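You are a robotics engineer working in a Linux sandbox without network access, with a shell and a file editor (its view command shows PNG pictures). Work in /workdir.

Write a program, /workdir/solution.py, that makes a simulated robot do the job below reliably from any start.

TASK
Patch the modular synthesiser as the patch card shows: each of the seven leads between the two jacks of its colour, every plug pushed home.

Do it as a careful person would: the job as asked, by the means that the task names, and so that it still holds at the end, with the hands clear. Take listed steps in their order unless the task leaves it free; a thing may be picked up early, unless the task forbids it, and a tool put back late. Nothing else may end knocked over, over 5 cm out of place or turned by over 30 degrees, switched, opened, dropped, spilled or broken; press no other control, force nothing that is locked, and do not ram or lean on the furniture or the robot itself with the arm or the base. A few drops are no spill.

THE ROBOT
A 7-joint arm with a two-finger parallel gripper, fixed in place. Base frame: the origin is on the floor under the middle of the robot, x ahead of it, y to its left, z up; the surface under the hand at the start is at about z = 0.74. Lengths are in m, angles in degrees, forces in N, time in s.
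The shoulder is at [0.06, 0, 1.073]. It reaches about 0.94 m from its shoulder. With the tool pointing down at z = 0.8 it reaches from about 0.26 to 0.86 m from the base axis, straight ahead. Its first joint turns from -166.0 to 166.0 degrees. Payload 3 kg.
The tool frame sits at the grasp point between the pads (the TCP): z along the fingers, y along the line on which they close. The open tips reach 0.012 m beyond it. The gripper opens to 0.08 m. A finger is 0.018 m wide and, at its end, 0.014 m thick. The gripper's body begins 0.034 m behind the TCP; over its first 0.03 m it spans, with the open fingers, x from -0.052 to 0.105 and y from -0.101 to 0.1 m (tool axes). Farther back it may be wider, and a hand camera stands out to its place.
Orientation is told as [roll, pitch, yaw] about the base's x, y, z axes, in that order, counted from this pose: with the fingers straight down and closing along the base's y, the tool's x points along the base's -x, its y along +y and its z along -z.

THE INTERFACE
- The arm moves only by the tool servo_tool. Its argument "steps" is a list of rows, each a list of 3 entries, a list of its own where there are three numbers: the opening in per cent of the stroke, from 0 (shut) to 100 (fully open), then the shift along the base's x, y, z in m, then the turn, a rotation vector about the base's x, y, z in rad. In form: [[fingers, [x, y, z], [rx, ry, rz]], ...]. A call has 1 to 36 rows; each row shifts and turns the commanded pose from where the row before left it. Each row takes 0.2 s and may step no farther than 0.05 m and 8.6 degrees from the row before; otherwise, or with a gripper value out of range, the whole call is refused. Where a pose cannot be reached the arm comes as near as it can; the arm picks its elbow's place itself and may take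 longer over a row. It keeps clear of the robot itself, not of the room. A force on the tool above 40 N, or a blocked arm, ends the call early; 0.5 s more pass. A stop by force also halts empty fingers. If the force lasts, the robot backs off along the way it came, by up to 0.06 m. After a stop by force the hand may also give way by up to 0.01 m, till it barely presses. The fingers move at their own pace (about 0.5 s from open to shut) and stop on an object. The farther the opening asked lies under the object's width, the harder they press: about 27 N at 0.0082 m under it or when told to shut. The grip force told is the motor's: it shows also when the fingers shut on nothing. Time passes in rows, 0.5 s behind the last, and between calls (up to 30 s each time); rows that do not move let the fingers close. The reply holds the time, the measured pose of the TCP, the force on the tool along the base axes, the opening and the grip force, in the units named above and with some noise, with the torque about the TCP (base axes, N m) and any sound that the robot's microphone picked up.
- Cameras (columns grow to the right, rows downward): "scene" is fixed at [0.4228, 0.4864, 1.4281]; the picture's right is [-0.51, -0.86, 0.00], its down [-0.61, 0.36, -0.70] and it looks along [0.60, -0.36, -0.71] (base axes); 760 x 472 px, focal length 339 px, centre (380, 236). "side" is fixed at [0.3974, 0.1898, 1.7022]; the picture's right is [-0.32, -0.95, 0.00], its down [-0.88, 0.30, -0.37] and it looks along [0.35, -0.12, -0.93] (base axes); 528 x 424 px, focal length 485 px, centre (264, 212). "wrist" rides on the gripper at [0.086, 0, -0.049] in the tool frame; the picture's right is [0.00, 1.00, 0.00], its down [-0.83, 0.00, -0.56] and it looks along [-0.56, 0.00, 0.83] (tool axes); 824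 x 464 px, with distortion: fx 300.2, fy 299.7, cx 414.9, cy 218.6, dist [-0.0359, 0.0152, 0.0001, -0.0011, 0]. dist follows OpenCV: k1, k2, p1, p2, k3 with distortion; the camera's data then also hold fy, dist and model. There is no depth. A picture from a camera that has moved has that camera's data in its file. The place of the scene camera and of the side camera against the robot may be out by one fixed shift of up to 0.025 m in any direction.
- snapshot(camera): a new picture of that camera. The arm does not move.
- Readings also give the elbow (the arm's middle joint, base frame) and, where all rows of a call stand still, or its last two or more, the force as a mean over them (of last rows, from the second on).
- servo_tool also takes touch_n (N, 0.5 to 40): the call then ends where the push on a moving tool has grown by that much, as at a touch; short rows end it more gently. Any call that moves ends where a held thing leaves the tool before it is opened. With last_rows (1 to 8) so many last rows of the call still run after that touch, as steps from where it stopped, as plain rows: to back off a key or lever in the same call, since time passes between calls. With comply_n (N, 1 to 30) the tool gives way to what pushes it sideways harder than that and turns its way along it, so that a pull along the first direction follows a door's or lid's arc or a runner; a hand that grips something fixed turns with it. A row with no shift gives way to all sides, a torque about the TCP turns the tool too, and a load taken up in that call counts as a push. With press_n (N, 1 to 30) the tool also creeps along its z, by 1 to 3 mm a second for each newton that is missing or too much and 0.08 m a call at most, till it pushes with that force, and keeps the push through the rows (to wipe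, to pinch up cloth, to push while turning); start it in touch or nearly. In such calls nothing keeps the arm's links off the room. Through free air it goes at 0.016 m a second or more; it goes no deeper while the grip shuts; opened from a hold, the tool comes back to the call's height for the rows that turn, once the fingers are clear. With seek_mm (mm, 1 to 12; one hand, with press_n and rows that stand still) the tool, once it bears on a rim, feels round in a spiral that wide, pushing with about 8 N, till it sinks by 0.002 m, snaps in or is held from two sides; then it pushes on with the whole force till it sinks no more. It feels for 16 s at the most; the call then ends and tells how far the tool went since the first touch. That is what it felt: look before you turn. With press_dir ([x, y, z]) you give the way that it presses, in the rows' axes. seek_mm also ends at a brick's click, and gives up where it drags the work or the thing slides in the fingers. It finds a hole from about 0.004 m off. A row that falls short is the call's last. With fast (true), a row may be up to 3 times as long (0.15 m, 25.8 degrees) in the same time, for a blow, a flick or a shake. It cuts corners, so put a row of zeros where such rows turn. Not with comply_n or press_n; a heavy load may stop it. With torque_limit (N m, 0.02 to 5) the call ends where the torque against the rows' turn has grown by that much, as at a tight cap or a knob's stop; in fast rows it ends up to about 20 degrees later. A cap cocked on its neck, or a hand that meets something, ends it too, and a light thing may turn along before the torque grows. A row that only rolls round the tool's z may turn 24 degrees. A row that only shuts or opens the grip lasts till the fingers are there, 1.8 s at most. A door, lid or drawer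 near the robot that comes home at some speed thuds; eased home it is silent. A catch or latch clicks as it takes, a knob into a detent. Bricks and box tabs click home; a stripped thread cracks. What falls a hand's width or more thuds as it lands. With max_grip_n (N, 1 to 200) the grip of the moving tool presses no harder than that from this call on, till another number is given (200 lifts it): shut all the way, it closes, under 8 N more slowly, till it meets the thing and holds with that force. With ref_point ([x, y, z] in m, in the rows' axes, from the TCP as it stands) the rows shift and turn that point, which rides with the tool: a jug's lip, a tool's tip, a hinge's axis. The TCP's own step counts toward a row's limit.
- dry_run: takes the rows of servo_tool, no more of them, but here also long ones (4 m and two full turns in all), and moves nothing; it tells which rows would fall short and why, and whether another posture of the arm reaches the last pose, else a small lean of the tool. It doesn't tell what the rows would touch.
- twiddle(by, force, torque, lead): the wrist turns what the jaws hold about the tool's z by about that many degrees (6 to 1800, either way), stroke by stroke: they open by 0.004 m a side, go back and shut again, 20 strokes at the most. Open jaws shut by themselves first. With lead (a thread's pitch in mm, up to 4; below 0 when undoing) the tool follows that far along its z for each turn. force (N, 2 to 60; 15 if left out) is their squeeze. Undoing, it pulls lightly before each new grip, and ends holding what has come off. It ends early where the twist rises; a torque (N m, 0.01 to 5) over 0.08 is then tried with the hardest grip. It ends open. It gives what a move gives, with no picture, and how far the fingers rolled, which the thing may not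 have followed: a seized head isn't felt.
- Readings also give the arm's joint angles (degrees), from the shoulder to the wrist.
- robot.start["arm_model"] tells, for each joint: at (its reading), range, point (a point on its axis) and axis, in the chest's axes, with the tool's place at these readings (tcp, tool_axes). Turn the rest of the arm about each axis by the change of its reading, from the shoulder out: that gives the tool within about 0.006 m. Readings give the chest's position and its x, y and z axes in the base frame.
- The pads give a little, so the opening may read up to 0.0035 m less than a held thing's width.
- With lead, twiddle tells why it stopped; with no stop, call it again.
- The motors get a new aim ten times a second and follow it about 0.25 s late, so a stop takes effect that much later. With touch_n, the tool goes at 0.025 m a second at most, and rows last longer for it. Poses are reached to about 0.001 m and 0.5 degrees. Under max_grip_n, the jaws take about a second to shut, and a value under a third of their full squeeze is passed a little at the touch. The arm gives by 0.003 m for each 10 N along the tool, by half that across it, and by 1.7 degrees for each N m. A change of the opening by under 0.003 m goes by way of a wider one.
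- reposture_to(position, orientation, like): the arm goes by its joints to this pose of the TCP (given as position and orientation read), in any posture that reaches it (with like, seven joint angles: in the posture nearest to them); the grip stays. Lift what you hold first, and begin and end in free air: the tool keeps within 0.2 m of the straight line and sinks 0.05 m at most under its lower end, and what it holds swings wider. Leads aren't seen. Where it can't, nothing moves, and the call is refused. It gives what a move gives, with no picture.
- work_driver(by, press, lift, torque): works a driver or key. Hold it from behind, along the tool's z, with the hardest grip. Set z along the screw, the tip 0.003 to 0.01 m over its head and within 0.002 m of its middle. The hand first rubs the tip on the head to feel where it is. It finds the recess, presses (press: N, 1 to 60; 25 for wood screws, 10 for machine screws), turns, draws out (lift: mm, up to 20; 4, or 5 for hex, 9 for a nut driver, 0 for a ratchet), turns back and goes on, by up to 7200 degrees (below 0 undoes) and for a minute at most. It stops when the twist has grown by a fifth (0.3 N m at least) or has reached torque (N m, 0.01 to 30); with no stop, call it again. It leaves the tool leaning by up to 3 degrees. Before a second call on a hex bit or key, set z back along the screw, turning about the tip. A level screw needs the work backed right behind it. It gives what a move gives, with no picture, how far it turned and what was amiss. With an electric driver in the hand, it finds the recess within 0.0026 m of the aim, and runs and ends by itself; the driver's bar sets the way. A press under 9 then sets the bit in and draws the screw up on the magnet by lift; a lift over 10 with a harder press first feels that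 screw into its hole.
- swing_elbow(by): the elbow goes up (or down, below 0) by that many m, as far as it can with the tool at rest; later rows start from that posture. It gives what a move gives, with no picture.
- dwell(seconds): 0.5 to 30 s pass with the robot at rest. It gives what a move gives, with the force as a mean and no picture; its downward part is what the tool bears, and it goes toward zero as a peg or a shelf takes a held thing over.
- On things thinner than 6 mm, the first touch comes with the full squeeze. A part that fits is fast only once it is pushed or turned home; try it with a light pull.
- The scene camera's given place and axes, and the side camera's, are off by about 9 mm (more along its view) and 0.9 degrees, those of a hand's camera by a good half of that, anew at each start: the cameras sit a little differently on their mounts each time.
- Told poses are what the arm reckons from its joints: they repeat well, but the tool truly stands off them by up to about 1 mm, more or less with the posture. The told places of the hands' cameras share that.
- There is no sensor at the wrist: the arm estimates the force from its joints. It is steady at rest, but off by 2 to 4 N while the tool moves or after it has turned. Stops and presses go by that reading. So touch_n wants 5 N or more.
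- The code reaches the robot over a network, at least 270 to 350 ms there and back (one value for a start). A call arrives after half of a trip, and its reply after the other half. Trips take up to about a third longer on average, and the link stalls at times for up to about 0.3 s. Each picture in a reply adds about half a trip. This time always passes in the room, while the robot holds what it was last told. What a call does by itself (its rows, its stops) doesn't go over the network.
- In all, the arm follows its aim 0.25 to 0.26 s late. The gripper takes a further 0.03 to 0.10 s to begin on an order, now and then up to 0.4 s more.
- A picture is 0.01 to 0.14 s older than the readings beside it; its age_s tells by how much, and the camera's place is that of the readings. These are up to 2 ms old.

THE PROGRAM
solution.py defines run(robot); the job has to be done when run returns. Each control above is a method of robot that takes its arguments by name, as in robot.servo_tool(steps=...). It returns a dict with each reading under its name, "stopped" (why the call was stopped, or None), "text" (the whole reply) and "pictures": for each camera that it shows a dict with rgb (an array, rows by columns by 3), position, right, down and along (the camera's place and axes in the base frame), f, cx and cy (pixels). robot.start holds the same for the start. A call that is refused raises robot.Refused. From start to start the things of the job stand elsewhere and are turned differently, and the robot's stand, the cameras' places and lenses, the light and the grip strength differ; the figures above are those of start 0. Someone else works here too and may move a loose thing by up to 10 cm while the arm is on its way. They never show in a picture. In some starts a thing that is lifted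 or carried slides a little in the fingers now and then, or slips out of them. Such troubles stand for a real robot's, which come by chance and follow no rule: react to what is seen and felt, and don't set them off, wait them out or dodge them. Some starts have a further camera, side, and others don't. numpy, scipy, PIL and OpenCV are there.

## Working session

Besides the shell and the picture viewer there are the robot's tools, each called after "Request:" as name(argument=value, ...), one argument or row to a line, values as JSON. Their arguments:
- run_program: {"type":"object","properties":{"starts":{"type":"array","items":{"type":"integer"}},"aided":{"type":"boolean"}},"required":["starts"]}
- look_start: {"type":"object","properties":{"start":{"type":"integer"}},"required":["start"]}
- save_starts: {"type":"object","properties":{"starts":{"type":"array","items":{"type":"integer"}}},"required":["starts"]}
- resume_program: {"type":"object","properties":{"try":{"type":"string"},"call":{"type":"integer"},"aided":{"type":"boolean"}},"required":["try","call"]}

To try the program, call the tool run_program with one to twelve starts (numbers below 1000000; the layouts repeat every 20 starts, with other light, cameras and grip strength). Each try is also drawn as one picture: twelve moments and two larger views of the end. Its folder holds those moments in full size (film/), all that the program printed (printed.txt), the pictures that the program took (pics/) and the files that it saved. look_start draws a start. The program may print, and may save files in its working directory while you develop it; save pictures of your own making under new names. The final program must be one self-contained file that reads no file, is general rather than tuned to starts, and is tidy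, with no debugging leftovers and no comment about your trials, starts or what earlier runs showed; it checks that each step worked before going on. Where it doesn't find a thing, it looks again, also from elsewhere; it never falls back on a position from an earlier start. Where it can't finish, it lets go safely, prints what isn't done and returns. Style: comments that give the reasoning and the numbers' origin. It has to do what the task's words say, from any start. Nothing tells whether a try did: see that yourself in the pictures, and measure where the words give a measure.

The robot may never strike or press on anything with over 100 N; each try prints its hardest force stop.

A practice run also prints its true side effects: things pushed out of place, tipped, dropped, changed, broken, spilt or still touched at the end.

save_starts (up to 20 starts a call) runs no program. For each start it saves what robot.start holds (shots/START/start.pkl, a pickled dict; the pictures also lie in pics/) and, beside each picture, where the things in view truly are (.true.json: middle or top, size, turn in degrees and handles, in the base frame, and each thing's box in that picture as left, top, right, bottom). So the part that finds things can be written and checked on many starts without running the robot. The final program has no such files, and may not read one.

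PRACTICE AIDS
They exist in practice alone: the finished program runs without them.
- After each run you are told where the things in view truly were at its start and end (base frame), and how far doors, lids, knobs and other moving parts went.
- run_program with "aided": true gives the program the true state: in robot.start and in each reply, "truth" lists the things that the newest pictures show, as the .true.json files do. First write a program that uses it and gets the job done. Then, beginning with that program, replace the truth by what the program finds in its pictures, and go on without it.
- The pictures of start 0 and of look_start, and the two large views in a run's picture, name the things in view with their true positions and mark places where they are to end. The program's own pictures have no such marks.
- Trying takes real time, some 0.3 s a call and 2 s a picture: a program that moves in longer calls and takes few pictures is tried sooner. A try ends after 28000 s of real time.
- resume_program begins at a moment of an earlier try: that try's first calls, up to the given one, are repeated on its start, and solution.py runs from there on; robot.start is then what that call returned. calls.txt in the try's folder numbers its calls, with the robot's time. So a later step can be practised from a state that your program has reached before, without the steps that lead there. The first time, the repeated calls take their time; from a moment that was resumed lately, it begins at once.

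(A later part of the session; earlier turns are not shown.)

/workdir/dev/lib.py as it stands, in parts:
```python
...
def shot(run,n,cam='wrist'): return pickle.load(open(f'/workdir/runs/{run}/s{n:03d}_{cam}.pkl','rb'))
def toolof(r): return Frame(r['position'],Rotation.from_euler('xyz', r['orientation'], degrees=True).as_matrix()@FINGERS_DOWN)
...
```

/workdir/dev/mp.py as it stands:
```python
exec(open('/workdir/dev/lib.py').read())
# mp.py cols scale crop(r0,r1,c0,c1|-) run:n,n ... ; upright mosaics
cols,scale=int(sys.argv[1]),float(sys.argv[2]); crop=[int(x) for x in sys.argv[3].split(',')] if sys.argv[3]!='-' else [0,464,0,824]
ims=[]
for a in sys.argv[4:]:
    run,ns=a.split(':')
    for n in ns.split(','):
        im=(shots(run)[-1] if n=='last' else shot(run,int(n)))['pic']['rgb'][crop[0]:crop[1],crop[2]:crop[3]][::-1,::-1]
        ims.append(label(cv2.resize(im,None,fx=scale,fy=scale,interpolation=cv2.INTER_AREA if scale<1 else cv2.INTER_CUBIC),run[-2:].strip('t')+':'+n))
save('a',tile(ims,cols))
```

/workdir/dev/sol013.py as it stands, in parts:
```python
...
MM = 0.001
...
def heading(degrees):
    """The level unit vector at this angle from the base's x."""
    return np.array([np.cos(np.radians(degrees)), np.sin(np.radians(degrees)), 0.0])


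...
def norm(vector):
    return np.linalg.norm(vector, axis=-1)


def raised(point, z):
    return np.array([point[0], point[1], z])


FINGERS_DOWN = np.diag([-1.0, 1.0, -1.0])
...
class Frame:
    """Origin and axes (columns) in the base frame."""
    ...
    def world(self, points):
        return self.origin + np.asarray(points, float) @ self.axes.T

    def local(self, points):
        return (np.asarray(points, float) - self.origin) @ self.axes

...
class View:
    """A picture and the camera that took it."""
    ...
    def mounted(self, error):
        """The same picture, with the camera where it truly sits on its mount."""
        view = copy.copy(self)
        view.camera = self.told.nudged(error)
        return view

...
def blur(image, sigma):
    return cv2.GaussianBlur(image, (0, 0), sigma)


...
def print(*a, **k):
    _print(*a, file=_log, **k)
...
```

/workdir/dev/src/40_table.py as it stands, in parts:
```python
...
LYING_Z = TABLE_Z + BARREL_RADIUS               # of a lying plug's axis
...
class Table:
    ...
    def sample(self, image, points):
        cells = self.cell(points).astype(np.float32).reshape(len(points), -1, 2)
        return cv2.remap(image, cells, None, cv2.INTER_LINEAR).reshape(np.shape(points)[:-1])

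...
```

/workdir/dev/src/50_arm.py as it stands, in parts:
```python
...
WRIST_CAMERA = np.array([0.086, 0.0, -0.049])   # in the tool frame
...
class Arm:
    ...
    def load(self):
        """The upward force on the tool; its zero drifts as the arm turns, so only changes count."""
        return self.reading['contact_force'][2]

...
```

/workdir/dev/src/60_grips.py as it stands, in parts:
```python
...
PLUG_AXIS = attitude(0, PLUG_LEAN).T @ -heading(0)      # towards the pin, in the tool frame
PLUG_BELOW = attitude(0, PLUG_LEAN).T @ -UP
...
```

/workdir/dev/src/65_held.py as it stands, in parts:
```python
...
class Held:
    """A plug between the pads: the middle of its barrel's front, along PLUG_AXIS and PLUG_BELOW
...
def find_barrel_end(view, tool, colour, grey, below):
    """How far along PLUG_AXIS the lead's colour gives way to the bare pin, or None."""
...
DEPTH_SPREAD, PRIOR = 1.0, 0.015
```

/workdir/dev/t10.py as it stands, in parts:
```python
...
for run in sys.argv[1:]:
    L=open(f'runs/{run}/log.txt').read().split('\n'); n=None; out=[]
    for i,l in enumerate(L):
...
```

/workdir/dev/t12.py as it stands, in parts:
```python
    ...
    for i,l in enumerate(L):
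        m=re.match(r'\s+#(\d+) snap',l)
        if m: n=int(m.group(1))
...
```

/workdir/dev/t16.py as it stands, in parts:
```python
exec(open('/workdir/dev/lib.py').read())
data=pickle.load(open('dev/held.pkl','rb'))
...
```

Request:
run_program(
  starts=[0,1,2,7,10,16],
  aided=true,
)

```text
start 0: the program ran to its end; ended at 153 s after 79 calls; force stops 0; side effects: red patch lead a is still touched; picture: runs/016_start0/film.png
truly, at the start (base frame, m): red modular lead middle [0.846, 0.308, 0.743]; red patch plug middle [0.843, 0.2, 0.745], turned 166.0 degrees; red patch plug middle [0.884, 0.207, 0.745], turned 171.0 degrees; blue modular lead middle [0.76, 0.362, 0.743]; blue patch plug middle [0.731, 0.257, 0.745], turned 5.0 degrees; blue patch plug middle [0.772, 0.254, 0.745], turned 155.0 degrees; pink modular lead middle [0.652, 0.361, 0.743]; pink patch plug middle [0.61, 0.261, 0.745], turned -1.0 degrees; pink patch plug middle [0.651, 0.253, 0.745], turned 148.0 degrees; yellow modular lead middle [0.504, 0.237, 0.743]; yellow patch plug middle [0.448, 0.144, 0.745], turned -10.0 degrees; yellow patch plug middle [0.487, 0.129, 0.745], turned 45.0 degrees; green modular lead middle [0.798, -0.346, 0.743]; green patch plug middle [0.772, -0.241, 0.745], turned 170.0 degrees; green patch plug middle [0.814, -0.239, 0.745], turned 28.0 degrees; orange modular lead middle [0.695, -0.343, 0.743]
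truly, at the end (base frame, m): red modular lead middle [0.639, 0.172, 0.814]; red patch plug middle [0.625, 0.153, 0.808], turned -136.0 degrees; red patch plug middle [0.563, 0.071, 0.752], turned -14.0 degrees; blue modular lead middle [0.759, 0.362, 0.743]; blue patch plug middle [0.723, 0.258, 0.745], turned 21.0 degrees; blue patch plug middle [0.772, 0.254, 0.745], turned 154.0 degrees; pink modular lead middle [0.649, 0.362, 0.743]; pink patch plug middle [0.61, 0.261, 0.745], turned 2.0 degrees; pink patch plug middle [0.628, 0.26, 0.745], turned 113.0 degrees; yellow modular lead middle [0.504, 0.237, 0.743]; yellow patch plug middle [0.448, 0.144, 0.745], turned -8.0 degrees; yellow patch plug middle [0.487, 0.129, 0.745], turned -18.0 degrees; green modular lead middle [0.798, -0.346, 0.743]; green patch plug middle [0.772, -0.241, 0.745], turned 170.0 degrees; green patch plug middle [0.814, -0.239, 0.745], turned 28.0 degrees; orange modular lead middle [0.695, -0.343, 0.743]
solution.py:1275: RuntimeWarning: invalid value encountered in arccos
  print('poke', aside, ahead, round(depth / MM, 1), round(arm.load - unloaded), round(np.degrees(np.arccos(-axis[2]))))  #D
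, line 1391, in run
    self.patch_lead(colour)
    ~~~~~~~~~~~~~~~^^^^^^^^
  File "solution.py", line 1444, in _pl
    return _patch_lead(self, colour)
  File "solution.py", line 1363, in patch_lead
    self.insert(colour, first)
    ~~~~~~~~~~~^^^^^^^^^^^^^^^
  File "solution.py", line 1275, in insert
    print('poke', aside, ahead, round(depth / MM, 1), round(arm.load - unloaded), round(np.degrees(np.arccos(-axis[2]))))  #D
                                                                                  ~~~~~^^^^^^^^^^^^^^^^^^^^^^^^^^^^^^^^^
ValueError: cannot convert float NaN to integer

MISHAP red no steady grip
END wall 181 calls 79

start 1: the program ran to its end; ended at 124 s after 62 calls; force stops 0; side effects: red patch lead a is still touched; picture: runs/016_start1/film.png
truly, at the start (base frame, m): red modular lead middle [0.862, 0.247, 0.743]; red patch plug middle [0.841, 0.141, 0.745], turned 157.0 degrees; red patch plug middle [0.883, 0.14, 0.745], turned 161.0 degrees; blue modular lead middle [0.694, 0.293, 0.743]; blue patch plug middle [0.708, 0.186, 0.745], turned 29.0 degrees; blue patch plug middle [0.748, 0.199, 0.745], turned 178.0 degrees; pink modular lead middle [0.558, 0.207, 0.743]; pink patch plug middle [0.547, 0.102, 0.745], turned 14.0 degrees; pink patch plug middle [0.583, 0.1, 0.745], turned 173.0 degrees; yellow modular lead middle [0.487, 0.216, 0.743]; yellow patch plug middle [0.445, 0.115, 0.745], turned 10.0 degrees; yellow patch plug middle [0.484, 0.108, 0.745], turned 29.0 degrees; green modular lead middle [0.728, -0.425, 0.744]; green patch plug middle [0.754, -0.309, 0.745], turned 80.0 degrees; green patch plug middle [0.793, -0.35, 0.745], turned -16.0 degrees; orange modular lead middle [0.701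, -0.459, 0.743]
truly, at the end (base frame, m): red modular lead middle [0.696, 0.127, 0.795]; red patch plug middle [0.684, 0.083, 0.808], turned -60.0 degrees; red patch plug middle [0.602, 0.044, 0.745], turned -41.0 degrees; blue modular lead middle [0.69, 0.292, 0.743]; blue patch plug middle [0.708, 0.185, 0.745], turned 79.0 degrees; blue patch plug middle [0.718, 0.193, 0.745], turned 45.0 degrees; pink modular lead middle [0.558, 0.207, 0.743]; pink patch plug middle [0.547, 0.102, 0.745], turned 14.0 degrees; pink patch plug middle [0.583, 0.1, 0.745], turned 173.0 degrees; yellow modular lead middle [0.487, 0.216, 0.743]; yellow patch plug middle [0.445, 0.115, 0.745], turned 10.0 degrees; yellow patch plug middle [0.484, 0.108, 0.745], turned 29.0 degrees; green modular lead middle [0.728, -0.425, 0.744]; green patch plug middle [0.754, -0.309, 0.745], turned 80.0 degrees; green patch plug middle [0.793, -0.35, 0.745], turned -16.0 degrees; orange modular lead middle [0.701, -0.459, 0.743]
solution.py:1275: RuntimeWarning: invalid value encountered in arccos
  print('poke', aside, ahead, round(depth / MM, 1), round(arm.load - unloaded), round(np.degrees(np.arccos(-axis[2]))))  #D
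, line 1391, in run
    self.patch_lead(colour)
    ~~~~~~~~~~~~~~~^^^^^^^^
  File "solution.py", line 1444, in _pl
    return _patch_lead(self, colour)
  File "solution.py", line 1363, in patch_lead
    self.insert(colour, first)
    ~~~~~~~~~~~^^^^^^^^^^^^^^^
  File "solution.py", line 1275, in insert
    print('poke', aside, ahead, round(depth / MM, 1), round(arm.load - unloaded), round(np.degrees(np.arccos(-axis[2]))))  #D
                                                                                  ~~~~~^^^^^^^^^^^^^^^^^^^^^^^^^^^^^^^^^
ValueError: cannot convert float NaN to integer

END wall 156 calls 62

start 2: the program ran to its end; ended at 245 s after 145 calls; force stops 0; side effects: yellow patch lead b is still touched; picture: runs/016_start2/film.png
truly, at the start (base frame, m): red modular lead middle [0.76, 0.265, 0.743]; red patch plug middle [0.734, 0.16, 0.745], turned 154.0 degrees; red patch plug middle [0.776, 0.157, 0.745], turned 158.0 degrees; blue modular lead middle [0.647, 0.258, 0.743]; blue patch plug middle [0.652, 0.15, 0.745], turned 24.0 degrees; blue patch plug middle [0.693, 0.16, 0.745], turned 174.0 degrees; pink modular lead middle [0.513, 0.215, 0.743]; pink patch plug middle [0.473, 0.115, 0.745], turned -1.0 degrees; pink patch plug middle [0.514, 0.107, 0.745], turned 149.0 degrees; yellow modular lead middle [0.374, 0.202, 0.743]; yellow patch plug middle [0.383, 0.094, 0.745], turned 26.0 degrees; yellow patch plug middle [0.424, 0.105, 0.745], turned 80.0 degrees; green modular lead middle [0.731, -0.474, 0.743]; green patch plug middle [0.702, -0.37, 0.745], turned 171.0 degrees; green patch plug middle [0.744, -0.367, 0.745], turned 29.0 degrees; orange modular lead middle [0.634, -0.453, 0.743]
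truly, at the end (base frame, m): red modular lead middle [0.664, 0.025, 0.841]; red patch plug middle [0.646, -0.047, 0.801], turned 152.0 degrees; red patch plug middle [0.591, 0.057, 0.801], turned -146.0 degrees; blue modular lead middle [0.647, 0.258, 0.743]; blue patch plug middle [0.652, 0.15, 0.745], turned 24.0 degrees; blue patch plug middle [0.693, 0.16, 0.745], turned 151.0 degrees; pink modular lead middle [0.514, 0.219, 0.743]; pink patch plug middle [0.459, 0.125, 0.745], turned -7.0 degrees; pink patch plug middle [0.517, 0.107, 0.745], turned 155.0 degrees; yellow modular lead middle [0.604, 0.074, 0.796]; yellow patch plug middle [0.468, 0.074, 0.745], turned 99.0 degrees; yellow patch plug middle [0.602, 0.002, 0.807], turned -153.0 degrees; green modular lead middle [0.731, -0.474, 0.743]; green patch plug middle [0.702, -0.37, 0.745], turned 171.0 degrees; green patch plug middle [0.744, -0.367, 0.745], turned 29.0 degrees; orange modular lead middle [0.634, -0.453, 0.743]
solution.py:1275: RuntimeWarning: invalid value encountered in arccos
  print('poke', aside, ahead, round(depth / MM, 1), round(arm.load - unloaded), round(np.degrees(np.arccos(-axis[2]))))  #D
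, line 1391, in run
    self.patch_lead(colour)
    ~~~~~~~~~~~~~~~^^^^^^^^
  File "solution.py", line 1444, in _pl
    return _patch_lead(self, colour)
  File "solution.py", line 1363, in patch_lead
    self.insert(colour, first)
    ~~~~~~~~~~~^^^^^^^^^^^^^^^
  File "solution.py", line 1275, in insert
    print('poke', aside, ahead, round(depth / MM, 1), round(arm.load - unloaded), round(np.degrees(np.arccos(-axis[2]))))  #D
                                                                                  ~~~~~^^^^^^^^^^^^^^^^^^^^^^^^^^^^^^^^^
ValueError: cannot convert float NaN to integer

MISHAP red the plug did not go into its jack
END wall 326 calls 145

start 7: the program ran to its end; ended at 1104 s after 585 calls; force stops 3, the hardest at 40 N; side effects: none; picture: runs/016_start7/film.png
truly, at the start (base frame, m): red modular lead middle [0.811, 0.373, 0.743]; red patch plug middle [0.825, 0.266, 0.745], turned 39.0 degrees; red patch plug middle [0.865, 0.279, 0.745], turned 173.0 degrees; blue modular lead middle [0.802, 0.257, 0.743]; blue patch plug middle [0.786, 0.164, 0.745], turned -15.0 degrees; blue patch plug middle [0.825, 0.148, 0.745], turned 151.0 degrees; pink modular lead middle [0.631, 0.386, 0.743]; pink patch plug middle [0.624, 0.277, 0.745], turned 18.0 degrees; pink patch plug middle [0.666, 0.283, 0.745], turned 167.0 degrees; yellow modular lead middle [0.487, 0.219, 0.743]; yellow patch plug middle [0.506, 0.112, 0.745], turned 32.0 degrees; yellow patch plug middle [0.545, 0.128, 0.745], turned 86.0 degrees; green modular lead middle [0.767, -0.354, 0.743]; green patch plug middle [0.769, -0.246, 0.745], turned 162.0 degrees; green patch plug middle [0.81, -0.255, 0.745], turned 11.0 degrees; orange modular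 lead middle [0.763, -0.2, 0.743]
truly, at the end (base frame, m): red modular lead middle [0.691, 0.131, 0.827]; red patch plug middle [0.617, 0.173, 0.802], turned -150.0 degrees; red patch plug middle [0.658, 0.064, 0.801], turned -106.0 degrees; blue modular lead middle [0.658, 0.054, 0.827]; blue patch plug middle [0.624, 0.061, 0.801], turned -47.0 degrees; blue patch plug middle [0.662, 0.008, 0.801], turned -136.0 degrees; pink modular lead middle [0.656, -0.147, 0.821]; pink patch plug middle [0.634, -0.078, 0.802], turned -156.0 degrees; pink patch plug middle [0.672, -0.131, 0.801], turned -23.0 degrees; yellow modular lead middle [0.691, 0.091, 0.823]; yellow patch plug middle [0.621, 0.117, 0.801], turned -149.0 degrees; yellow patch plug middle [0.66, 0.036, 0.801], turned -176.0 degrees; green modular lead middle [0.689, 0.041, 0.839]; green patch plug middle [0.664, -0.02, 0.801], turned 172.0 degrees; green patch plug middle [0.623, 0.089, 0.802], turned 31.0 degrees; orange modular lead middle [0.66, 0.052, 0.862]
MISHAP blue the plug has slid between the pads
MISHAP orange the plug did not go into its jack
seated 14
END wall 1071 calls 585

start 10: the program ran to its end; ended at 1043 s after 585 calls; force stops 0; side effects: purple patch lead a is still touched; picture: runs/016_start10/film.png
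truly, at the start (base frame, m): red modular lead middle [0.782, -0.24, 0.743]; red patch plug middle [0.709, -0.324, 0.745], turned 108.0 degrees; red patch plug middle [0.748, -0.337, 0.745], turned 151.0 degrees; blue modular lead middle [0.789, -0.15, 0.744]; blue patch plug middle [0.706, -0.219, 0.745], turned -41.0 degrees; blue patch plug middle [0.733, -0.243, 0.745], turned -41.0 degrees; pink modular lead middle [0.766, -0.095, 0.743]; pink patch plug middle [0.662, -0.142, 0.745], turned 1.0 degrees; pink patch plug middle [0.69, -0.16, 0.745], turned -49.0 degrees; yellow modular lead middle [0.637, -0.022, 0.743]; yellow patch plug middle [0.557, -0.095, 0.745], turned -26.0 degrees; yellow patch plug middle [0.591, -0.12, 0.745], turned 29.0 degrees; green modular lead middle [0.421, -0.718, 0.743]; green patch plug middle [0.508, -0.653, 0.745], turned 103.0 degrees; green patch plug middle [0.526, -0.691, 0.745], turned -40.0 degrees; orange modular lead middle [0.258, -0.619, 0.743]
truly, at the end (base frame, m): red modular lead middle [0.594, -0.284, 0.826]; red patch plug middle [0.524, -0.306, 0.803], turned 125.0 degrees; red patch plug middle [0.579, -0.203, 0.801], turned 144.0 degrees; blue modular lead middle [0.544, -0.322, 0.848]; blue patch plug middle [0.5, -0.282, 0.801], turned -157.0 degrees; blue patch plug middle [0.485, -0.346, 0.801], turned -118.0 degrees; pink modular lead middle [0.765, -0.095, 0.743]; pink patch plug middle [0.663, -0.142, 0.745], turned -38.0 degrees; pink patch plug middle [0.686, -0.156, 0.745], turned -52.0 degrees; yellow modular lead middle [0.565, -0.314, 0.839]; yellow patch plug middle [0.539, -0.243, 0.802], turned -46.0 degrees; yellow patch plug middle [0.504, -0.326, 0.802], turned -112.0 degrees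; green modular lead middle [0.536, -0.339, 0.855]; green patch plug middle [0.52, -0.263, 0.801], turned -25.0 degrees; green patch plug middle [0.465, -0.366, 0.801], turned -60.0 degrees; orange modular lead middle [0.513, -0.308, 0.867]
solution.py:1275: RuntimeWarning: invalid value encountered in arccos
  print('poke', aside, ahead, round(depth / MM, 1), round(arm.load - unloaded), round(np.degrees(np.arccos(-axis[2]))))  #D
, line 1391, in run
    self.patch_lead(colour)
    ~~~~~~~~~~~~~~~^^^^^^^^
  File "solution.py", line 1444, in _pl
    return _patch_lead(self, colour)
  File "solution.py", line 1363, in patch_lead
    self.insert(colour, first)
    ~~~~~~~~~~~^^^^^^^^^^^^^^^
  File "solution.py", line 1275, in insert
    print('poke', aside, ahead, round(depth / MM, 1), round(arm.load - unloaded), round(np.degrees(np.arccos(-axis[2]))))  #D
                                                                                  ~~~~~^^^^^^^^^^^^^^^^^^^^^^^^^^^^^^^^^
ValueError: cannot convert float NaN to integer

MISHAP red the plug did not go into its jack
MISHAP yellow the fingers did not get the lead alone
MISHAP yellow the plug did not go into its jack
MISHAP blue the plug did not go into its jack
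MISHAP blue the arm fell short
END wall 1083 calls 583

start 16: the program ran to its end; ended at 997 s after 523 calls; force stops 0; side effects: pink patch lead a is still touched; picture: runs/016_start16/film.png
truly, at the start (base frame, m): red modular lead middle [0.81, -0.379, 0.743]; red patch plug middle [0.722, -0.444, 0.745], turned 110.0 degrees; red patch plug middle [0.753, -0.472, 0.745], turned 117.0 degrees; blue modular lead middle [0.702, -0.393, 0.743]; blue patch plug middle [0.601, -0.434, 0.745], turned -47.0 degrees; blue patch plug middle [0.624, -0.469, 0.745], turned 105.0 degrees; pink modular lead middle [0.655, -0.217, 0.743]; pink patch plug middle [0.554, -0.256, 0.745], turned -48.0 degrees; pink patch plug middle [0.576, -0.291, 0.745], turned 102.0 degrees; yellow modular lead middle [0.546, -0.08, 0.743]; yellow patch plug middle [0.498, -0.177, 0.745], turned -5.0 degrees; yellow patch plug middle [0.538, -0.188, 0.745], turned 49.0 degrees; green modular lead middle [0.296, -0.733, 0.743]; green patch plug middle [0.371, -0.657, 0.745], turned 92.0 degrees; green patch plug middle [0.398, -0.689, 0.745], turned 47.0 degrees; orange modular lead middle [0.2, -0.745, 0.743]
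truly, at the end (base frame, m): red modular lead middle [0.505, -0.348, 0.833]; red patch plug middle [0.505, -0.324, 0.802], turned 159.0 degrees; red patch plug middle [0.433, -0.416, 0.802], turned -164.0 degrees; blue modular lead middle [0.37, -0.457, 0.824]; blue patch plug middle [0.414, -0.388, 0.801], turned 132.0 degrees; blue patch plug middle [0.388, -0.448, 0.801], turned -76.0 degrees; pink modular lead middle [0.333, -0.53, 0.86]; pink patch plug middle [0.273, -0.529, 0.808], turned 104.0 degrees; pink patch plug middle [0.299, -0.469, 0.801], turned 135.0 degrees; yellow modular lead middle [0.477, -0.427, 0.827]; yellow patch plug middle [0.46, -0.356, 0.801], turned 136.0 degrees; yellow patch plug middle [0.411, -0.432, 0.802], turned -108.0 degrees; green modular lead middle [0.441, -0.45, 0.849]; green patch plug middle [0.437, -0.372, 0.801], turned -36.0 degrees; green patch plug middle [0.365, -0.465, 0.801], turned -73.0 degrees; orange modular lead middle [0.435, -0.441, 0.857]
solution.py:1275: RuntimeWarning: invalid value encountered in arccos
  print('poke', aside, ahead, round(depth / MM, 1), round(arm.load - unloaded), round(np.degrees(np.arccos(-axis[2]))))  #D
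line 1391, in run
    self.patch_lead(colour)
    ~~~~~~~~~~~~~~~^^^^^^^^
  File "solution.py", line 1444, in _pl
    return _patch_lead(self, colour)
  File "solution.py", line 1379, in patch_lead
    self.insert(colour, second)
    ~~~~~~~~~~~^^^^^^^^^^^^^^^^
  File "solution.py", line 1275, in insert
    print('poke', aside, ahead, round(depth / MM, 1), round(arm.load - unloaded), round(np.degrees(np.arccos(-axis[2]))))  #D
                                                                                  ~~~~~^^^^^^^^^^^^^^^^^^^^^^^^^^^^^^^^^
ValueError: cannot convert float NaN to integer

MISHAP green the fingers came down on something
MISHAP orange the plug did not go into its jack
END wall 1065 calls 523
```

```bash
cd /workdir; sed -i 's/np.arccos(-axis\[2\])/np.arccos(min(1, -axis[2]))/' dev/src/70_job.py; python3 dev/stat.py 016
cat > dev/t11.py <<'E'
exec(open('/workdir/dev/lib.py').read())
import re
# held estimates against the truth, and what followed
for d in sorted(glob.glob('runs/%s*'%sys.argv[1])):
    run=d.split('/')[-1]
    L=open(f'runs/{run}/log.txt').read().split('\n'); n=None; out=[]; g=''
    for i,l in enumerate(L):
        m=re.match(r'\s+#(\d+) snap',l)
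        if m: n=int(m.group(1))
        if l.startswith('grip'): g=re.findall(r'-?\d+',l.split(']')[1])[1]
        if l.startswith('held'):
            w=l.split(); c=w[1]; s=shot(run,n); T=toolof(s['r'])
            lean=Rotation.from_matrix(T.axes @ FINGERS_DOWN).as_euler('ZXY', degrees=True)[2]
            if lean>0: out.append('\n%s#%d %s L%s'%(run[9:],n,c[:3],g))
            out.append('|'+('unseen' if w[2]=='unseen' else '%.0f,%.0f,%.0f'%tuple(map(float,w[2:5]))))
            ps=[t for t in s['truth'] or [] if c in t['name'] and 'plug' in t['name']]
            if not ps: continue
            p=min(ps,key=lambda t:norm(np.array(t['centre'])-T.origin)); loc=T.local(p['centre'])
            if norm(loc)>0.04: continue
            if lean>0:
                t=90-p['tilt']+lean-45; out.append('<%.0f,%.0f,%.0f>'%(loc@PLUG_AXIS*1e3+11*np.cos(np.radians(t)),loc@PLUG_BELOW*1e3+11*np.sin(np.radians(t)),t))
            else: out.append('<%d>'%p['tilt'])
        if l.startswith('poke'): out.append('p'+l.split()[3])
        if l.startswith('push'): out.append(('R' if 'regrip' in l else '')+('S' if 'snap' in l else 'j%.0f'%float(l.split()[3])))
        if l.startswith('MISHAP') and 'jack' in l: out.append('FAIL')
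    print(' '.join(out).replace(' <','<').replace(' j','j'),end='')
E
python3 dev/t11.py 016 | cut -c1-330
```

```text
016_start0 
  red: !nsg lay
016_start1 
  red: lay
016_start10 
  red: (30) (29) (29) (27) (25) (25) (23) !tpdng .j S L-7>(-49,119 t88 r30) (12) S 
  yel: lay !tfdng .S L-7>(-51,137 t90 r30) (25) (11) (8) (9) (7) (17) (22) !tpdng .S 
  blu: (17) (15) (14) (14) (14) (16) (18) !tpdng !tafs ..j S L7>(-35,53 t51 r30) .j S L-35>(-152,214 t90 r45) .S 
  gre: (14) (13) (13) j j j j S L-7>(-71,133 t84 r30) (9) (8) (7) S 
  ora: lay .j S L-7>(-29,158 t68 r30) (15) S 
  pur:
016_start16 
  red: lay .S L7>(13,105 t90 b0) D>(-27,151 t75 r45) .S 
  yel: (15) j S L-7>(-52,119 t85 r15) (22) (19) (18) S 
  blu: (13) S L-7>(-15,156 t90 r30) (12) j j j j j RS 
  gre: !tfcdo (8) (13) (14) j S L-7>(-82,204 t90 r45) .S 
  ora: lay (13) S L-7>(-109,44 t-1 r45) (27) (27) (24) (23) (23) (23) (23) !tpdng (14) S 
  pur: lay .S L-7>(-40,161 t-1 r30) .j S 
  pin: (15) S L-7>(-40,194 t90 r45)
016_start2 
  red: (28) (27) (26) (26) (26) (26) (25) !tpdng .S L21>(10,120 t90 r30) (14) j S 
  yel:
016_start7 
  red: lay .S L35>(79,103 t62 b-15) D>(-5,182 t85 r45) ..j S 
  yel: .S L-7>(-55,104 t75 b-15) D>(-20,145 t75 r30) .j S 
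  blu: lay .S .j j j j j Rj !tphsb .j S L7>(64,193 t92 r45) .S 
  gre: .j S L-7>(-37,138 t76 r30) (7) S 
  ora: lay .......!tpdng ..S L7>(-26,146 t-1 r30) (14) S 
  pur: .j S L-7>(-46,198 t-1 r45) .S 
  pin: lay .S L-7>(-55,138 t86 r30) (13) S

0#71 red L45 |20,10,3<21,10,4> |19,11,2<0>
1#54 red L45 |20,11,2<20,10,1> |19,11,0<2>
10#33 red L15 |22,-2,-32<22,-4,-32> |21,-1,-32<32> p0.9 |21,0,-30<32> p0.3 |21,1,-30<32> p2.0 |21,2,-28<30> p0.0 |22,3,-26<30> p0.8 |22,4,-26<30> p0.6 |22,5,-24<30> p1.1 |22,6,-24<30> FAIL 
10#90 red L45 |18,11,-3<19,10,0> |19,11,-2<1> p6.5j2 S 
10#114 red L30 |22,5,-12<22,5,-13> |22,6,-13<13> p4.2 S 
10#167 yel L45 |19,10,2<19,11,0> |18,10,-2<4> p6.4 S 
10#190 yel L30 |23,5,-26<24,5,-15> |24,5,-26<15> p-0.4 |24,10,-12<15> p0.8 |24,11,-8<16> p1.3 |24,10,-10<18> p2.0 |23,11,-8<21> p2.3 |22,9,-18<28> p1.7 |22,8,-24<30> p1.6 |20,10,-21<30> FAIL 
10#245 yel L45 |20,10,3<20,10,0> |20,10,3<3> p7.3 S 
10#268 blu L30 |24,5,-23<23,3,-17> |22,7,-18<19> p0.3 |23,7,-16<19> p0.6 |22,8,-15<19> p0.5 |23,9,-16<20> p1.2 |23,9,-16<21> p1.1 |22,9,-17<22> p0.7 |22,9,-18<24> p1.4 |22,9,-18<24> FAIL 
10#325 blu L45 |19,10,8<19,10,9> |19,8,4<5> 
10#349 blu L45 |19,10,10<19,11,12> |18,10,8<1> p-0.0 |19,11,9<3> p5.3j5 S |20,8,-2<3> p6.2j3 S 
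10#410 blu L45 |19,10,-0<20,10,0> |20,11,-2<2> p7.1 S 
10#434 gre L30 |22,4,-14<22,4,-15> |22,5,-15<16> p2.0 |22,6,-14<13> p-0.1 |22,6,-14<14> p4.2j5j4j5j3 S 
10#473 gre L30 |25,4,-9<25,3,-12> |24,5,-10<11> p0.5 |25,5,-10<11> p0.6 |25,5,-8<12> p5.8 S 
10#527 ora L45 |16,10,19<15,10,20> |15,10,18 p6.8j3 S 
10#551 ora L30 |21,5,-14<20,5,-16> |20,6,-16<16> p3.8 S 
10#575 pur L45 |20,10,2 |19,10,-1
16#50 red L45 |21,10,5<19,10,5> |20,10,3<4> p6.7 S 
16#93 red L30 |23,4,-6<24,4,-5> |22,4,-6<6> p5.1 S 
16#117 yel L30 |26,5,-14<25,3,-17> |25,5,-16<17> p3.4j4 S 
16#142 yel L15 |23,-2,-26<24,-3,-25> |22,-1,-24<25> p1.5 |23,0,-20<25> p0.5 |23,1,-20<25> p3.3 S 
16#176 blu L30 |26,4,-14<24,3,-16> |unseen<15> p4.3 S 
16#200 blu L30 |23,5,-14<23,5,-15> |23,4,-14<14> p4.1j4j3j4j3j1 |22,9,-1<2> RS 
16#248 gre L30 |26,5,-8<27,3,-17> |26,6,-10<17> p1.8 |26,5,-14<17> p1.0 |25,5,-15<17> p3.9j3 S 
16#283 gre L45 |20,11,-0<19,11,0> |19,11,0<0> p6.8 S 
16#323 ora L30 |27,5,-13 |27,5,-14 p4.6 S 
16#350 ora L15 |24,-2,-26 |23,-2,-28 p0.3 |23,-2,-28 p0.1 |23,-2,-25 p2.3 |24,-1,-24 p0.7 |unseen p-4.1 |unseen p0.3 |unseen p2.4 |unseen FAIL 
16#405 ora L30 |23,5,-14 |22,5,-16 p3.4 S 
16#446 pur L45 |20,10,4 |20,10,3 p7.2 S 
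16#469 pur L30 |22,4,-4 |21,5,-6 p6.7j5 S 
16#493 pin L30 |25,5,-15<24,3,-17> |25,4,-16<16> p3.6 S 
16#517 pin L45 |20,10,0<19,10,-1> |18,10,-1<1>
2#33 red L15 |22,-2,-30<21,-2,-31> |22,-0,-29<30> p1.2 |22,1,-28<30> p0.3 |22,2,-28<30> p1.2 |22,2,-28<30> p0.5 |22,2,-28<30> p0.6 |22,3,-27<30> p0.4 |22,4,-26<30> p1.9 |22,4,-26<30> FAIL 
2#90 red L45 |20,10,2<20,10,0> |19,11,-1<2> p6.4 S 
2#112 red L30 |26,4,-15<26,3,-16> |25,5,-16<16> p3.4j3 S 
2#137 yel L45 |19,10,2<18,10,0> |17,11,1<3>
7#50 red L45 |19,10,-0<19,10,0> |19,10,-1<1> p6.5 S 
7#90 red L45 |20,11,5<19,11,5> |18,10,2<1> p1.3 |19,11,2<3> p6.4j4 S 
7#119 yel L45 |22,10,2<22,9,-1> |21,11,2<4> p6.5 S 
7#159 yel L30 |25,4,0<25,4,-4> |24,5,-0<4> p5.3j2 S 
7#202 blu L45 |21,11,2<20,11,0> |20,11,0<3> p6.3 S |unseen<2> p6.2j2j2j2j2j2 |25,9,1<3> Rj-1 |14,8,-3<1> 
7#262 blu L45 |21,10,2<20,10,-1> |19,10,0<2> p5.6j2 S 
7#286 blu L45 |20,10,1<19,9,-2> |18,10,-2<3> p7.0 S 
7#309 gre L45 |22,10,2<23,11,0> |unseen<2> p5.6j2 S 
7#333 gre L30 |25,5,-6<25,4,-8> |24,4,-8<7> p4.9 S 
7#374 ora L45 |20,10,0 |19,10,-1 p2.4 |20,11,-0 p1.9 |19,10,-2 p1.3 |20,10,-3 p1.5 |20,10,-3 p1.6 |19,9,-6 p1.0 |19,9,-6 p1.3 |19,10,-6 FAIL 
7#432 ora L45 |20,10,2 |18,9,-2 p1.7 |18,9,-3 p6.9 S 
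7#460 ora L30 |24,5,-13 |22,5,-15 p3.7 S 
7#484 pur L45 |21,10,1 |20,10,0 p6.4j2 S 
7#508 pur L45 |20,10,0 |19,10,-2 p6.8 S 
7#548 pin L45 |20,10,2<20,10,0> |20,10,0<2> p7.1 S 
7#571 pin L30 |23,4,-10<23,4,-11> |22,3,-14<10> p4.6 S
```

```bash
cd /workdir; cat > dev/t12.py <<'E'
exec(open('/workdir/dev/lib.py').read())
import re
# collect held pictures with truth
data=[]
for d in sorted(glob.glob('runs/01[2369]_start*')+glob.glob('runs/02*_start*')):
    run=d.split('/')[-1]
    try: st=pickle.load(open(d+'/state.pkl','rb'))
    except: continue
    L=open(f'{d}/log.txt').read().split('\n'); n=None; done=set(); k=0; prevt=0
    for i,l in enumerate(L):
        m=re.match(r'\s+#(\d+) snap',l)
        if m: n=int(m.group(1))
        if l.startswith('held') and n not in done:
            done.add(n)
            c=l.split()[1]; s=shot(run,n); T=toolof(s['r'])
            yaw,_,lean=Rotation.from_matrix(T.axes @ FINGERS_DOWN).as_euler('ZXY', degrees=True)
            low=lean>0; k=0 if low else k+1
            ps=[t for t in s['truth'] or [] if c in t['name'] and 'plug' in t['name']]
            if not ps: continue
            p=min(ps,key=lambda t:norm(np.array(t['centre'])-T.origin)); loc=T.local(p['centre'])
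            if norm(loc)>0.04 or k>1: continue
            if low: t=prevt=90-p['tilt']+lean-45
            else: t=min((lean+45+sg*p['tilt'] for sg in(-1,1)),key=lambda x:abs(x-prevt))
            data.append(dict(run=run,n=n,c=c,pic=s['pic'],tool=(T.origin,T.axes),mount=st['mount'],grey=st['grey'],a=loc@PLUG_AXIS*1e3,b=loc@PLUG_BELOW*1e3,y=loc[1]*1e3,t=t,low=low,lean=lean))
pickle.dump(data,open('dev/held.pkl','wb')); print(len(data))
E
python3 dev/t12.py; python3 dev/mp.py 8 1.8 90,400,360,470 016_start10:190,268,434,33 016_start16:248,117 016_start7:159,374
```

```text
241
```

View /workdir/pics/a.png

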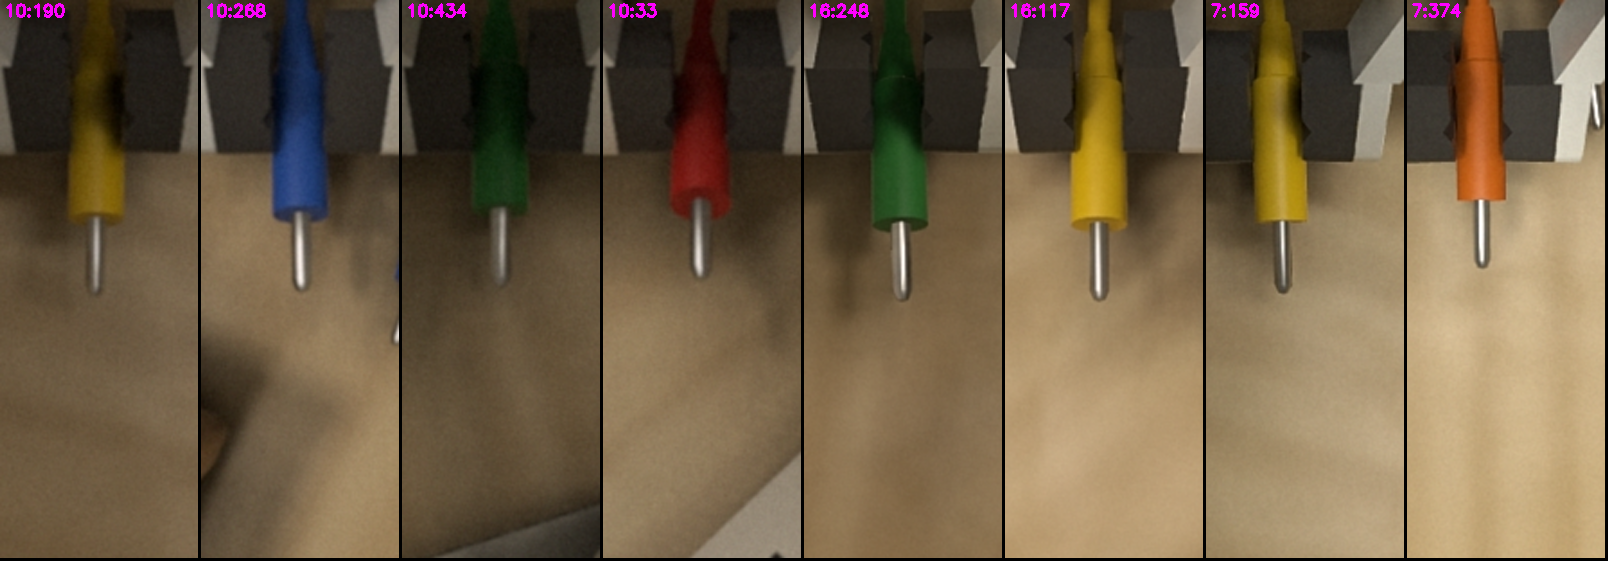

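```bash
cd /workdir; cat > dev/t16.py <<'E'
exec(open('/workdir/dev/lib.py').read())
data=pickle.load(open('dev/held.pkl','rb'))
def prep(d):
    v=View(d['pic']).mounted(d['mount']); image=blur(np.sqrt(v.rgb),0.6)
    return v,Frame(*d['tool']),[np.sqrt(norm(cv2.Sobel(image,-1,*way))/8+0.02) for way in((1,0),(0,1))]
V=[prep(d) for d in data]
def outline(p):
    sides=([(b,4.9,p['ws']) for b in range(1,6)]+[(b,1.7,.5*p['ws']) for b in range(-12,0,2)]+[(b,np.interp(b,[26,36],[3.8,2.7]),.5*p['ws']) for b in range(28,36)])
    pts=[(b,a,0,0,w,0) for b,a,w in sides]
    r=p['r']
    for a in np.radians([25,38,52,65]):
        pts+=[(0,r*np.sin(a),r*np.cos(a),-r*np.cos(a),p['wa'],1),(0,r*np.sin(a),r*np.cos(a),r*np.cos(a),p['wn'],1)]
    pts+=[(0,.3,r,1.7,p['wr'],1),(0,.9,r,1.5,p['wr'],1)]
    pts+=[(p['se'],y,1,1,p['we'],1) for y in(2.2,2.5)]+[(p['tip'],.3,0,0,p['wt'],1),(p['tip']+.3,.9,0,0,p['wt'],1)]
    pts+=[(p['sh'],y,p['zh'],p['zh'],p['wh'],1) for y in(4.1,4.5)]
    return np.array([np.multiply(q,[1,s,1,1,1,1]) for q in pts for s in(-1,1)])
def fit(i,O,guess,behind,ts,ds,PRIOR,lo=-99):
    view,tool,edges=V[i]; back,across,near,far,weight,kind=O.T
    kd=guess.below/MM-behind/MM*np.sin(np.radians(guess.tilt))
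    def scored(values):
        edge,depth,tilt,side=values.T[...,None]
        cos,sin=np.cos(np.radians(tilt)),np.sin(np.radians(tilt)); below=depth+behind/MM*sin
        facing=(WRIST_CAMERA@PLUG_AXIS/MM-edge)*cos+(WRIST_CAMERA@PLUG_BELOW/MM-below)*sin>0
        rise=np.where(facing,far,near)
        points=tool.world(np.stack([edge-back*cos+rise*sin,below-back*sin-rise*cos,side+across],-1)@np.array([PLUG_AXIS,PLUG_BELOW,(0,1,0)])*MM)
        f=sum(view.sample(points[:,kind==w],edges[w])@weight[kind==w] for w in(0,1))
        doubt=((depth-kd)/ds)**2+((tilt-guess.tilt)/ts)**2+(np.maximum(lo-tilt,0)/2)**2
        return f/weight.sum()-PRIOR*doubt[:,0]
    best=np.array([guess.edge/MM,kd,guess.tilt,0.])
    for spans,counts in(((2,0,0,1.5),(9,1,1,9)),((2,0,21,0),(11,1,15,1)),((.4,.8,4,.3),(3,3,9,3)),((.15,.4,1.5,.1),(3,3,7,1))):
        steps=np.meshgrid(*[np.linspace(-s,s,c) if c>1 else [0] for s,c in zip(spans,counts)])
        tr=best+np.reshape(steps,(4,-1)).T; best=tr[scored(tr).argmax()]
    e,dp,t,_=best
    return Held(e*MM,dp*MM+behind*np.sin(np.radians(t)),t)
G={}
for i,d in enumerate(data):
    if d['low']:
        v,T,_=V[i]; yaw=Rotation.from_matrix(T.axes@FINGERS_DOWN).as_euler('ZXY',degrees=True)[0]
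        f=T.local(raised(T.origin-.021*heading(yaw),LYING_Z+.020)); g=Held(f@PLUG_AXIS,f@PLUG_BELOW,d['lean']-45+6)
        e=find_barrel_end(v,T,d['c'],d['grey'],g.below)
        if e and e>.014: G[i]=Held(e,g.below+(e-g.edge)*np.tan(np.radians(d['lean']-45)),g.tilt)
def ev(p,show=False):
    O=outline(p); E=[]
    for i,g in G.items():
        d=data[i]; h=fit(i,O,g,0,p['ts'],p['ds'],.015,d['lean']-45-2)
        E.append((h.tilt-d['t'],h.tip@PLUG_BELOW/MM-d['b']-25*np.sin(np.radians(d['t'])),h.pivot@PLUG_BELOW/MM-d['b']+(d['a']-h.pivot@PLUG_AXIS/MM)*np.tan(np.radians(d['t'])),d['lean'],d['t']))
        if show and abs(E[-1][0])>3.5: print(d['run'],d['n'],d['c'],round(d['lean']),round(d['t']),round(h.tilt),np.round(E[-1][1:3],1))
    E=np.array(E)
    if show:
        for m in(E[:,3]>40)&(E[:,4]<4),(E[:,3]>40)&(E[:,4]>=4),(E[:,3]<40)&(E[:,3]>20),E[:,3]<20: print(m.sum(),'mean',E[m,:3].mean(0).round(1),'sd',E[m,:3].std(0).round(1))
    return np.sqrt((np.minimum(E[:,0]**2,64)*(1+(E[:,3]<40))).mean())
P=dict(ws=1,r=5,wa=1.2,wn=.5,wr=1.5,se=36.1,we=2,tip=-13.8,wt=2.5,sh=26,zh=2,wh=1,ts=15,ds=.5)
if __name__=='__main__':
    print(len(G),ev(P,True)); best=ev(P)
    ST=dict(tip=.15,se=.2,sh=.25,r=.3,wn=.5,wr=1,we=1,wt=1,wh=1,ws=.5,ts=8,zh=1,wa=.5)
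    for rnd in range(2):
        for k,s in ST.items():
            for sg in(1,-1):
                q=dict(P); q[k]=round(P[k]+sg*s,2)
                if k[0]=='w' and q[k]<0: continue
                v=ev(q)
                if v<best-.02: best,P=v,q; break
    print(P,ev(P,True))
E
time python3 dev/t16.py
```

```text
012_start0 50 red 45 7 2 [-1.7  1.2]
012_start0 51 red 45 7 2 [-1.6  1.1]
012_start10 131 yellow 45 -6 -2 [3.1 1. ]
71 mean [ 1.   0.3 -0.2] sd [1.  0.7 0.4]
42 mean [-0.8 -0.2  0.2] sd [1.4 0.7 0.5]
16 mean [0.4 0.2 0. ] sd [0.9 0.6 0.5]
3 mean [0.2 0.9 0.9] sd [0.2 0.9 0.6]
132 1.4693845341131466
71 mean [0.1 0.1 0.1] sd [0.9 0.7 0.4]
42 mean [-0.7 -0.2  0.2] sd [0.7 0.6 0.5]
16 mean [-0.1  0.1  0.2] sd [0.8 0.7 0.4]
3 mean [0.  0.9 1. ] sd [0.4 0.9 0.6]
{'ws': 1, 'r': 4.7, 'wa': 1.2, 'wn': 0.5, 'wr': 2.5, 'se': 36.3, 'we': 2, 'tip': -13.95, 'wt': 2.5, 'sh': 26, 'zh': 2, 'wh': 1, 'ts': 15, 'ds': 0.5} 0.9866533578135985
real	1m15.196s
user	1m10.491s
sys	0m4.231s
```

```bash
cd /workdir; awk '/===== orange/{f=1} f&&/snap wrist/{print $1}' runs/016_start7/log.txt | head -14 | tr '\n' ' '; echo; for s in 7 10 16 2; do echo -n "$s: "; awk '/^poke/{a=$3} /^push.*snap/&&$2!="regrip"{printf "%.1f ", a/2+$NF}' runs/016_start$s/log.txt; echo; done; grep -B2 -A1 -E "stopped.*40|force.*above|blocked" runs/016_start7/log.txt | cut -c1-330 | head -20
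```

```text
#347 #349 #352 #366 #369 #374 #378 #384 #389 #394 #399 #404 #409 #414 
7: 0.1 -1.0 0.1 0.3 0.1 0.2 0.4 0.7 -0.3 -1.9 -1.2 0.9 0.2 -0.2 -0.9 
10: 0.7 -0.2 0.7 -0.2 -0.4 0.8 0.7 -0.4 1.0 0.3 0.3 
16: -0.3 0.3 0.6 0.9 -0.6 1.3 1.0 -0.7 -0.5 0.1 1.6 -0.2 
2: -0.1 0.7 
   #29 servo[3] t=53.3 w=63 p=[0.7994, 0.3415, 0.7711] o=[-0.1, -15.1, 76.9] f=[-1.0, 1.2, 2.0] g=0.0260 q=[16, 73, 14, 50, -1, 50, -57] e=[0.37, 0.11, 1.09]  
   #30 servo[5] t=55.1 w=64 p=[0.7993, 0.3448, 0.7555] o=[-0.2, -15.0, 76.9] f=[0.0, -1.1, 3.6] g=0.0258 q=[16, 76, 14, 47, -1, 50, -57] e=[0.37, 0.11, 1.07] {'touch_n': 14} 
   #31 servo[3] t=56.2 w=66 p=[0.7991, 0.3456, 0.7556] o=[-0.2, -14.9, 77.3] f=[-1.52, -2.23, 6.19] g=0.0184 q=[16, 76, 14, 46, -1, 50, -58] e=[0.37, 0.11, 1.07]  ['stopped in row 1: the force on the tool passed its limit at 40 N (the readings are from after the stop); the commanded pose is now the measured one']
   #32 servo[3] t=57.7 w=68 p=[0.7985, 0.3453, 0.7755] o=[-0.2, -15.0, 77.3] f=[-0.2, 0.4, -0.3] g=0.0029 q=[16, 72, 14, 50, -1, 50, -57] e=[0.37, 0.11, 1.09]  
--
   #68 snap wrist [-154, -43, 11] t1 [-75, -146, -38] t62
   #69 servo[3] t=127.9 w=149 p=[0.5283, 0.0893, 0.7703] o=[0.0, -15.1, 0.6] f=[1.4, -2.4, -1.0] g=0.0256 q=[20, 27, -12, 146, -21, -8, 30] e=[0.27, 0.06, 1.32]  
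   #70 servo[5] t=130.1 w=152 p=[0.5316, 0.0911, 0.7552] o=[0.0, -15.2, 0.7] f=[2.3, -0.8, 0.8] g=0.0256 q=[20, 30, -12, 145, -20, -10, 30] e=[0.28, 0.06, 1.31] {'touch_n': 14} ['stopped in row 5: the force on the tool passed its limit at 40 N (the readings are from after the stop); the commanded pose is now the measured one']
   #71 servo[3] t=131.7 w=153 p=[0.5318, 0.0911, 0.7551] o=[-0.1, -15.2, 0.7] f=[1.89, -0.54, 0.57] g=0.0091 q=[20, 30, -12, 145, -20, -10, 30] e=[0.28, 0.06, 1.31]  
--
   #304 snap wrist [274, 81, -46] t90 [286, 121, -46] t90
   #305 servo[3] t=586.9 w=580 p=[0.802, -0.2751, 0.7641] o=[-0.3, 44.9, -123.4] f=[2.8, -2.5, -5.3] g=0.0255 q=[-40, 76, 24, 51, 26, 58, 74] e=[0.33, -0.18, 1.07]  
   #306 servo[4] t=588.7 w=580 p=[0.8087, -0.265, 0.7567] o=[0.4, 45.0, -122.3] f=[-2.0, -0.9, 2.5] g=0.0255 q=[-39, 78, 24, 48, 26, 58, 74] e=[0.33, -0.18, 1.06] {'touch_n': 14} ['stopped in row 4: the force on the tool passed its limit at 40 N (the readings are from after the stop); the commanded pose is now the measured one']
   #307 servo[3] t=590.4 w=581 p=[0.8087, -0.2648, 0.7567] o=[0.4, 45.0, -122.3] f=[-1.85, -1.02, 2.15] g=0.0087 q=[-39, 78, 24, 48, 26, 58, 74] e=[0.33, -0.18, 1.06]  
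```

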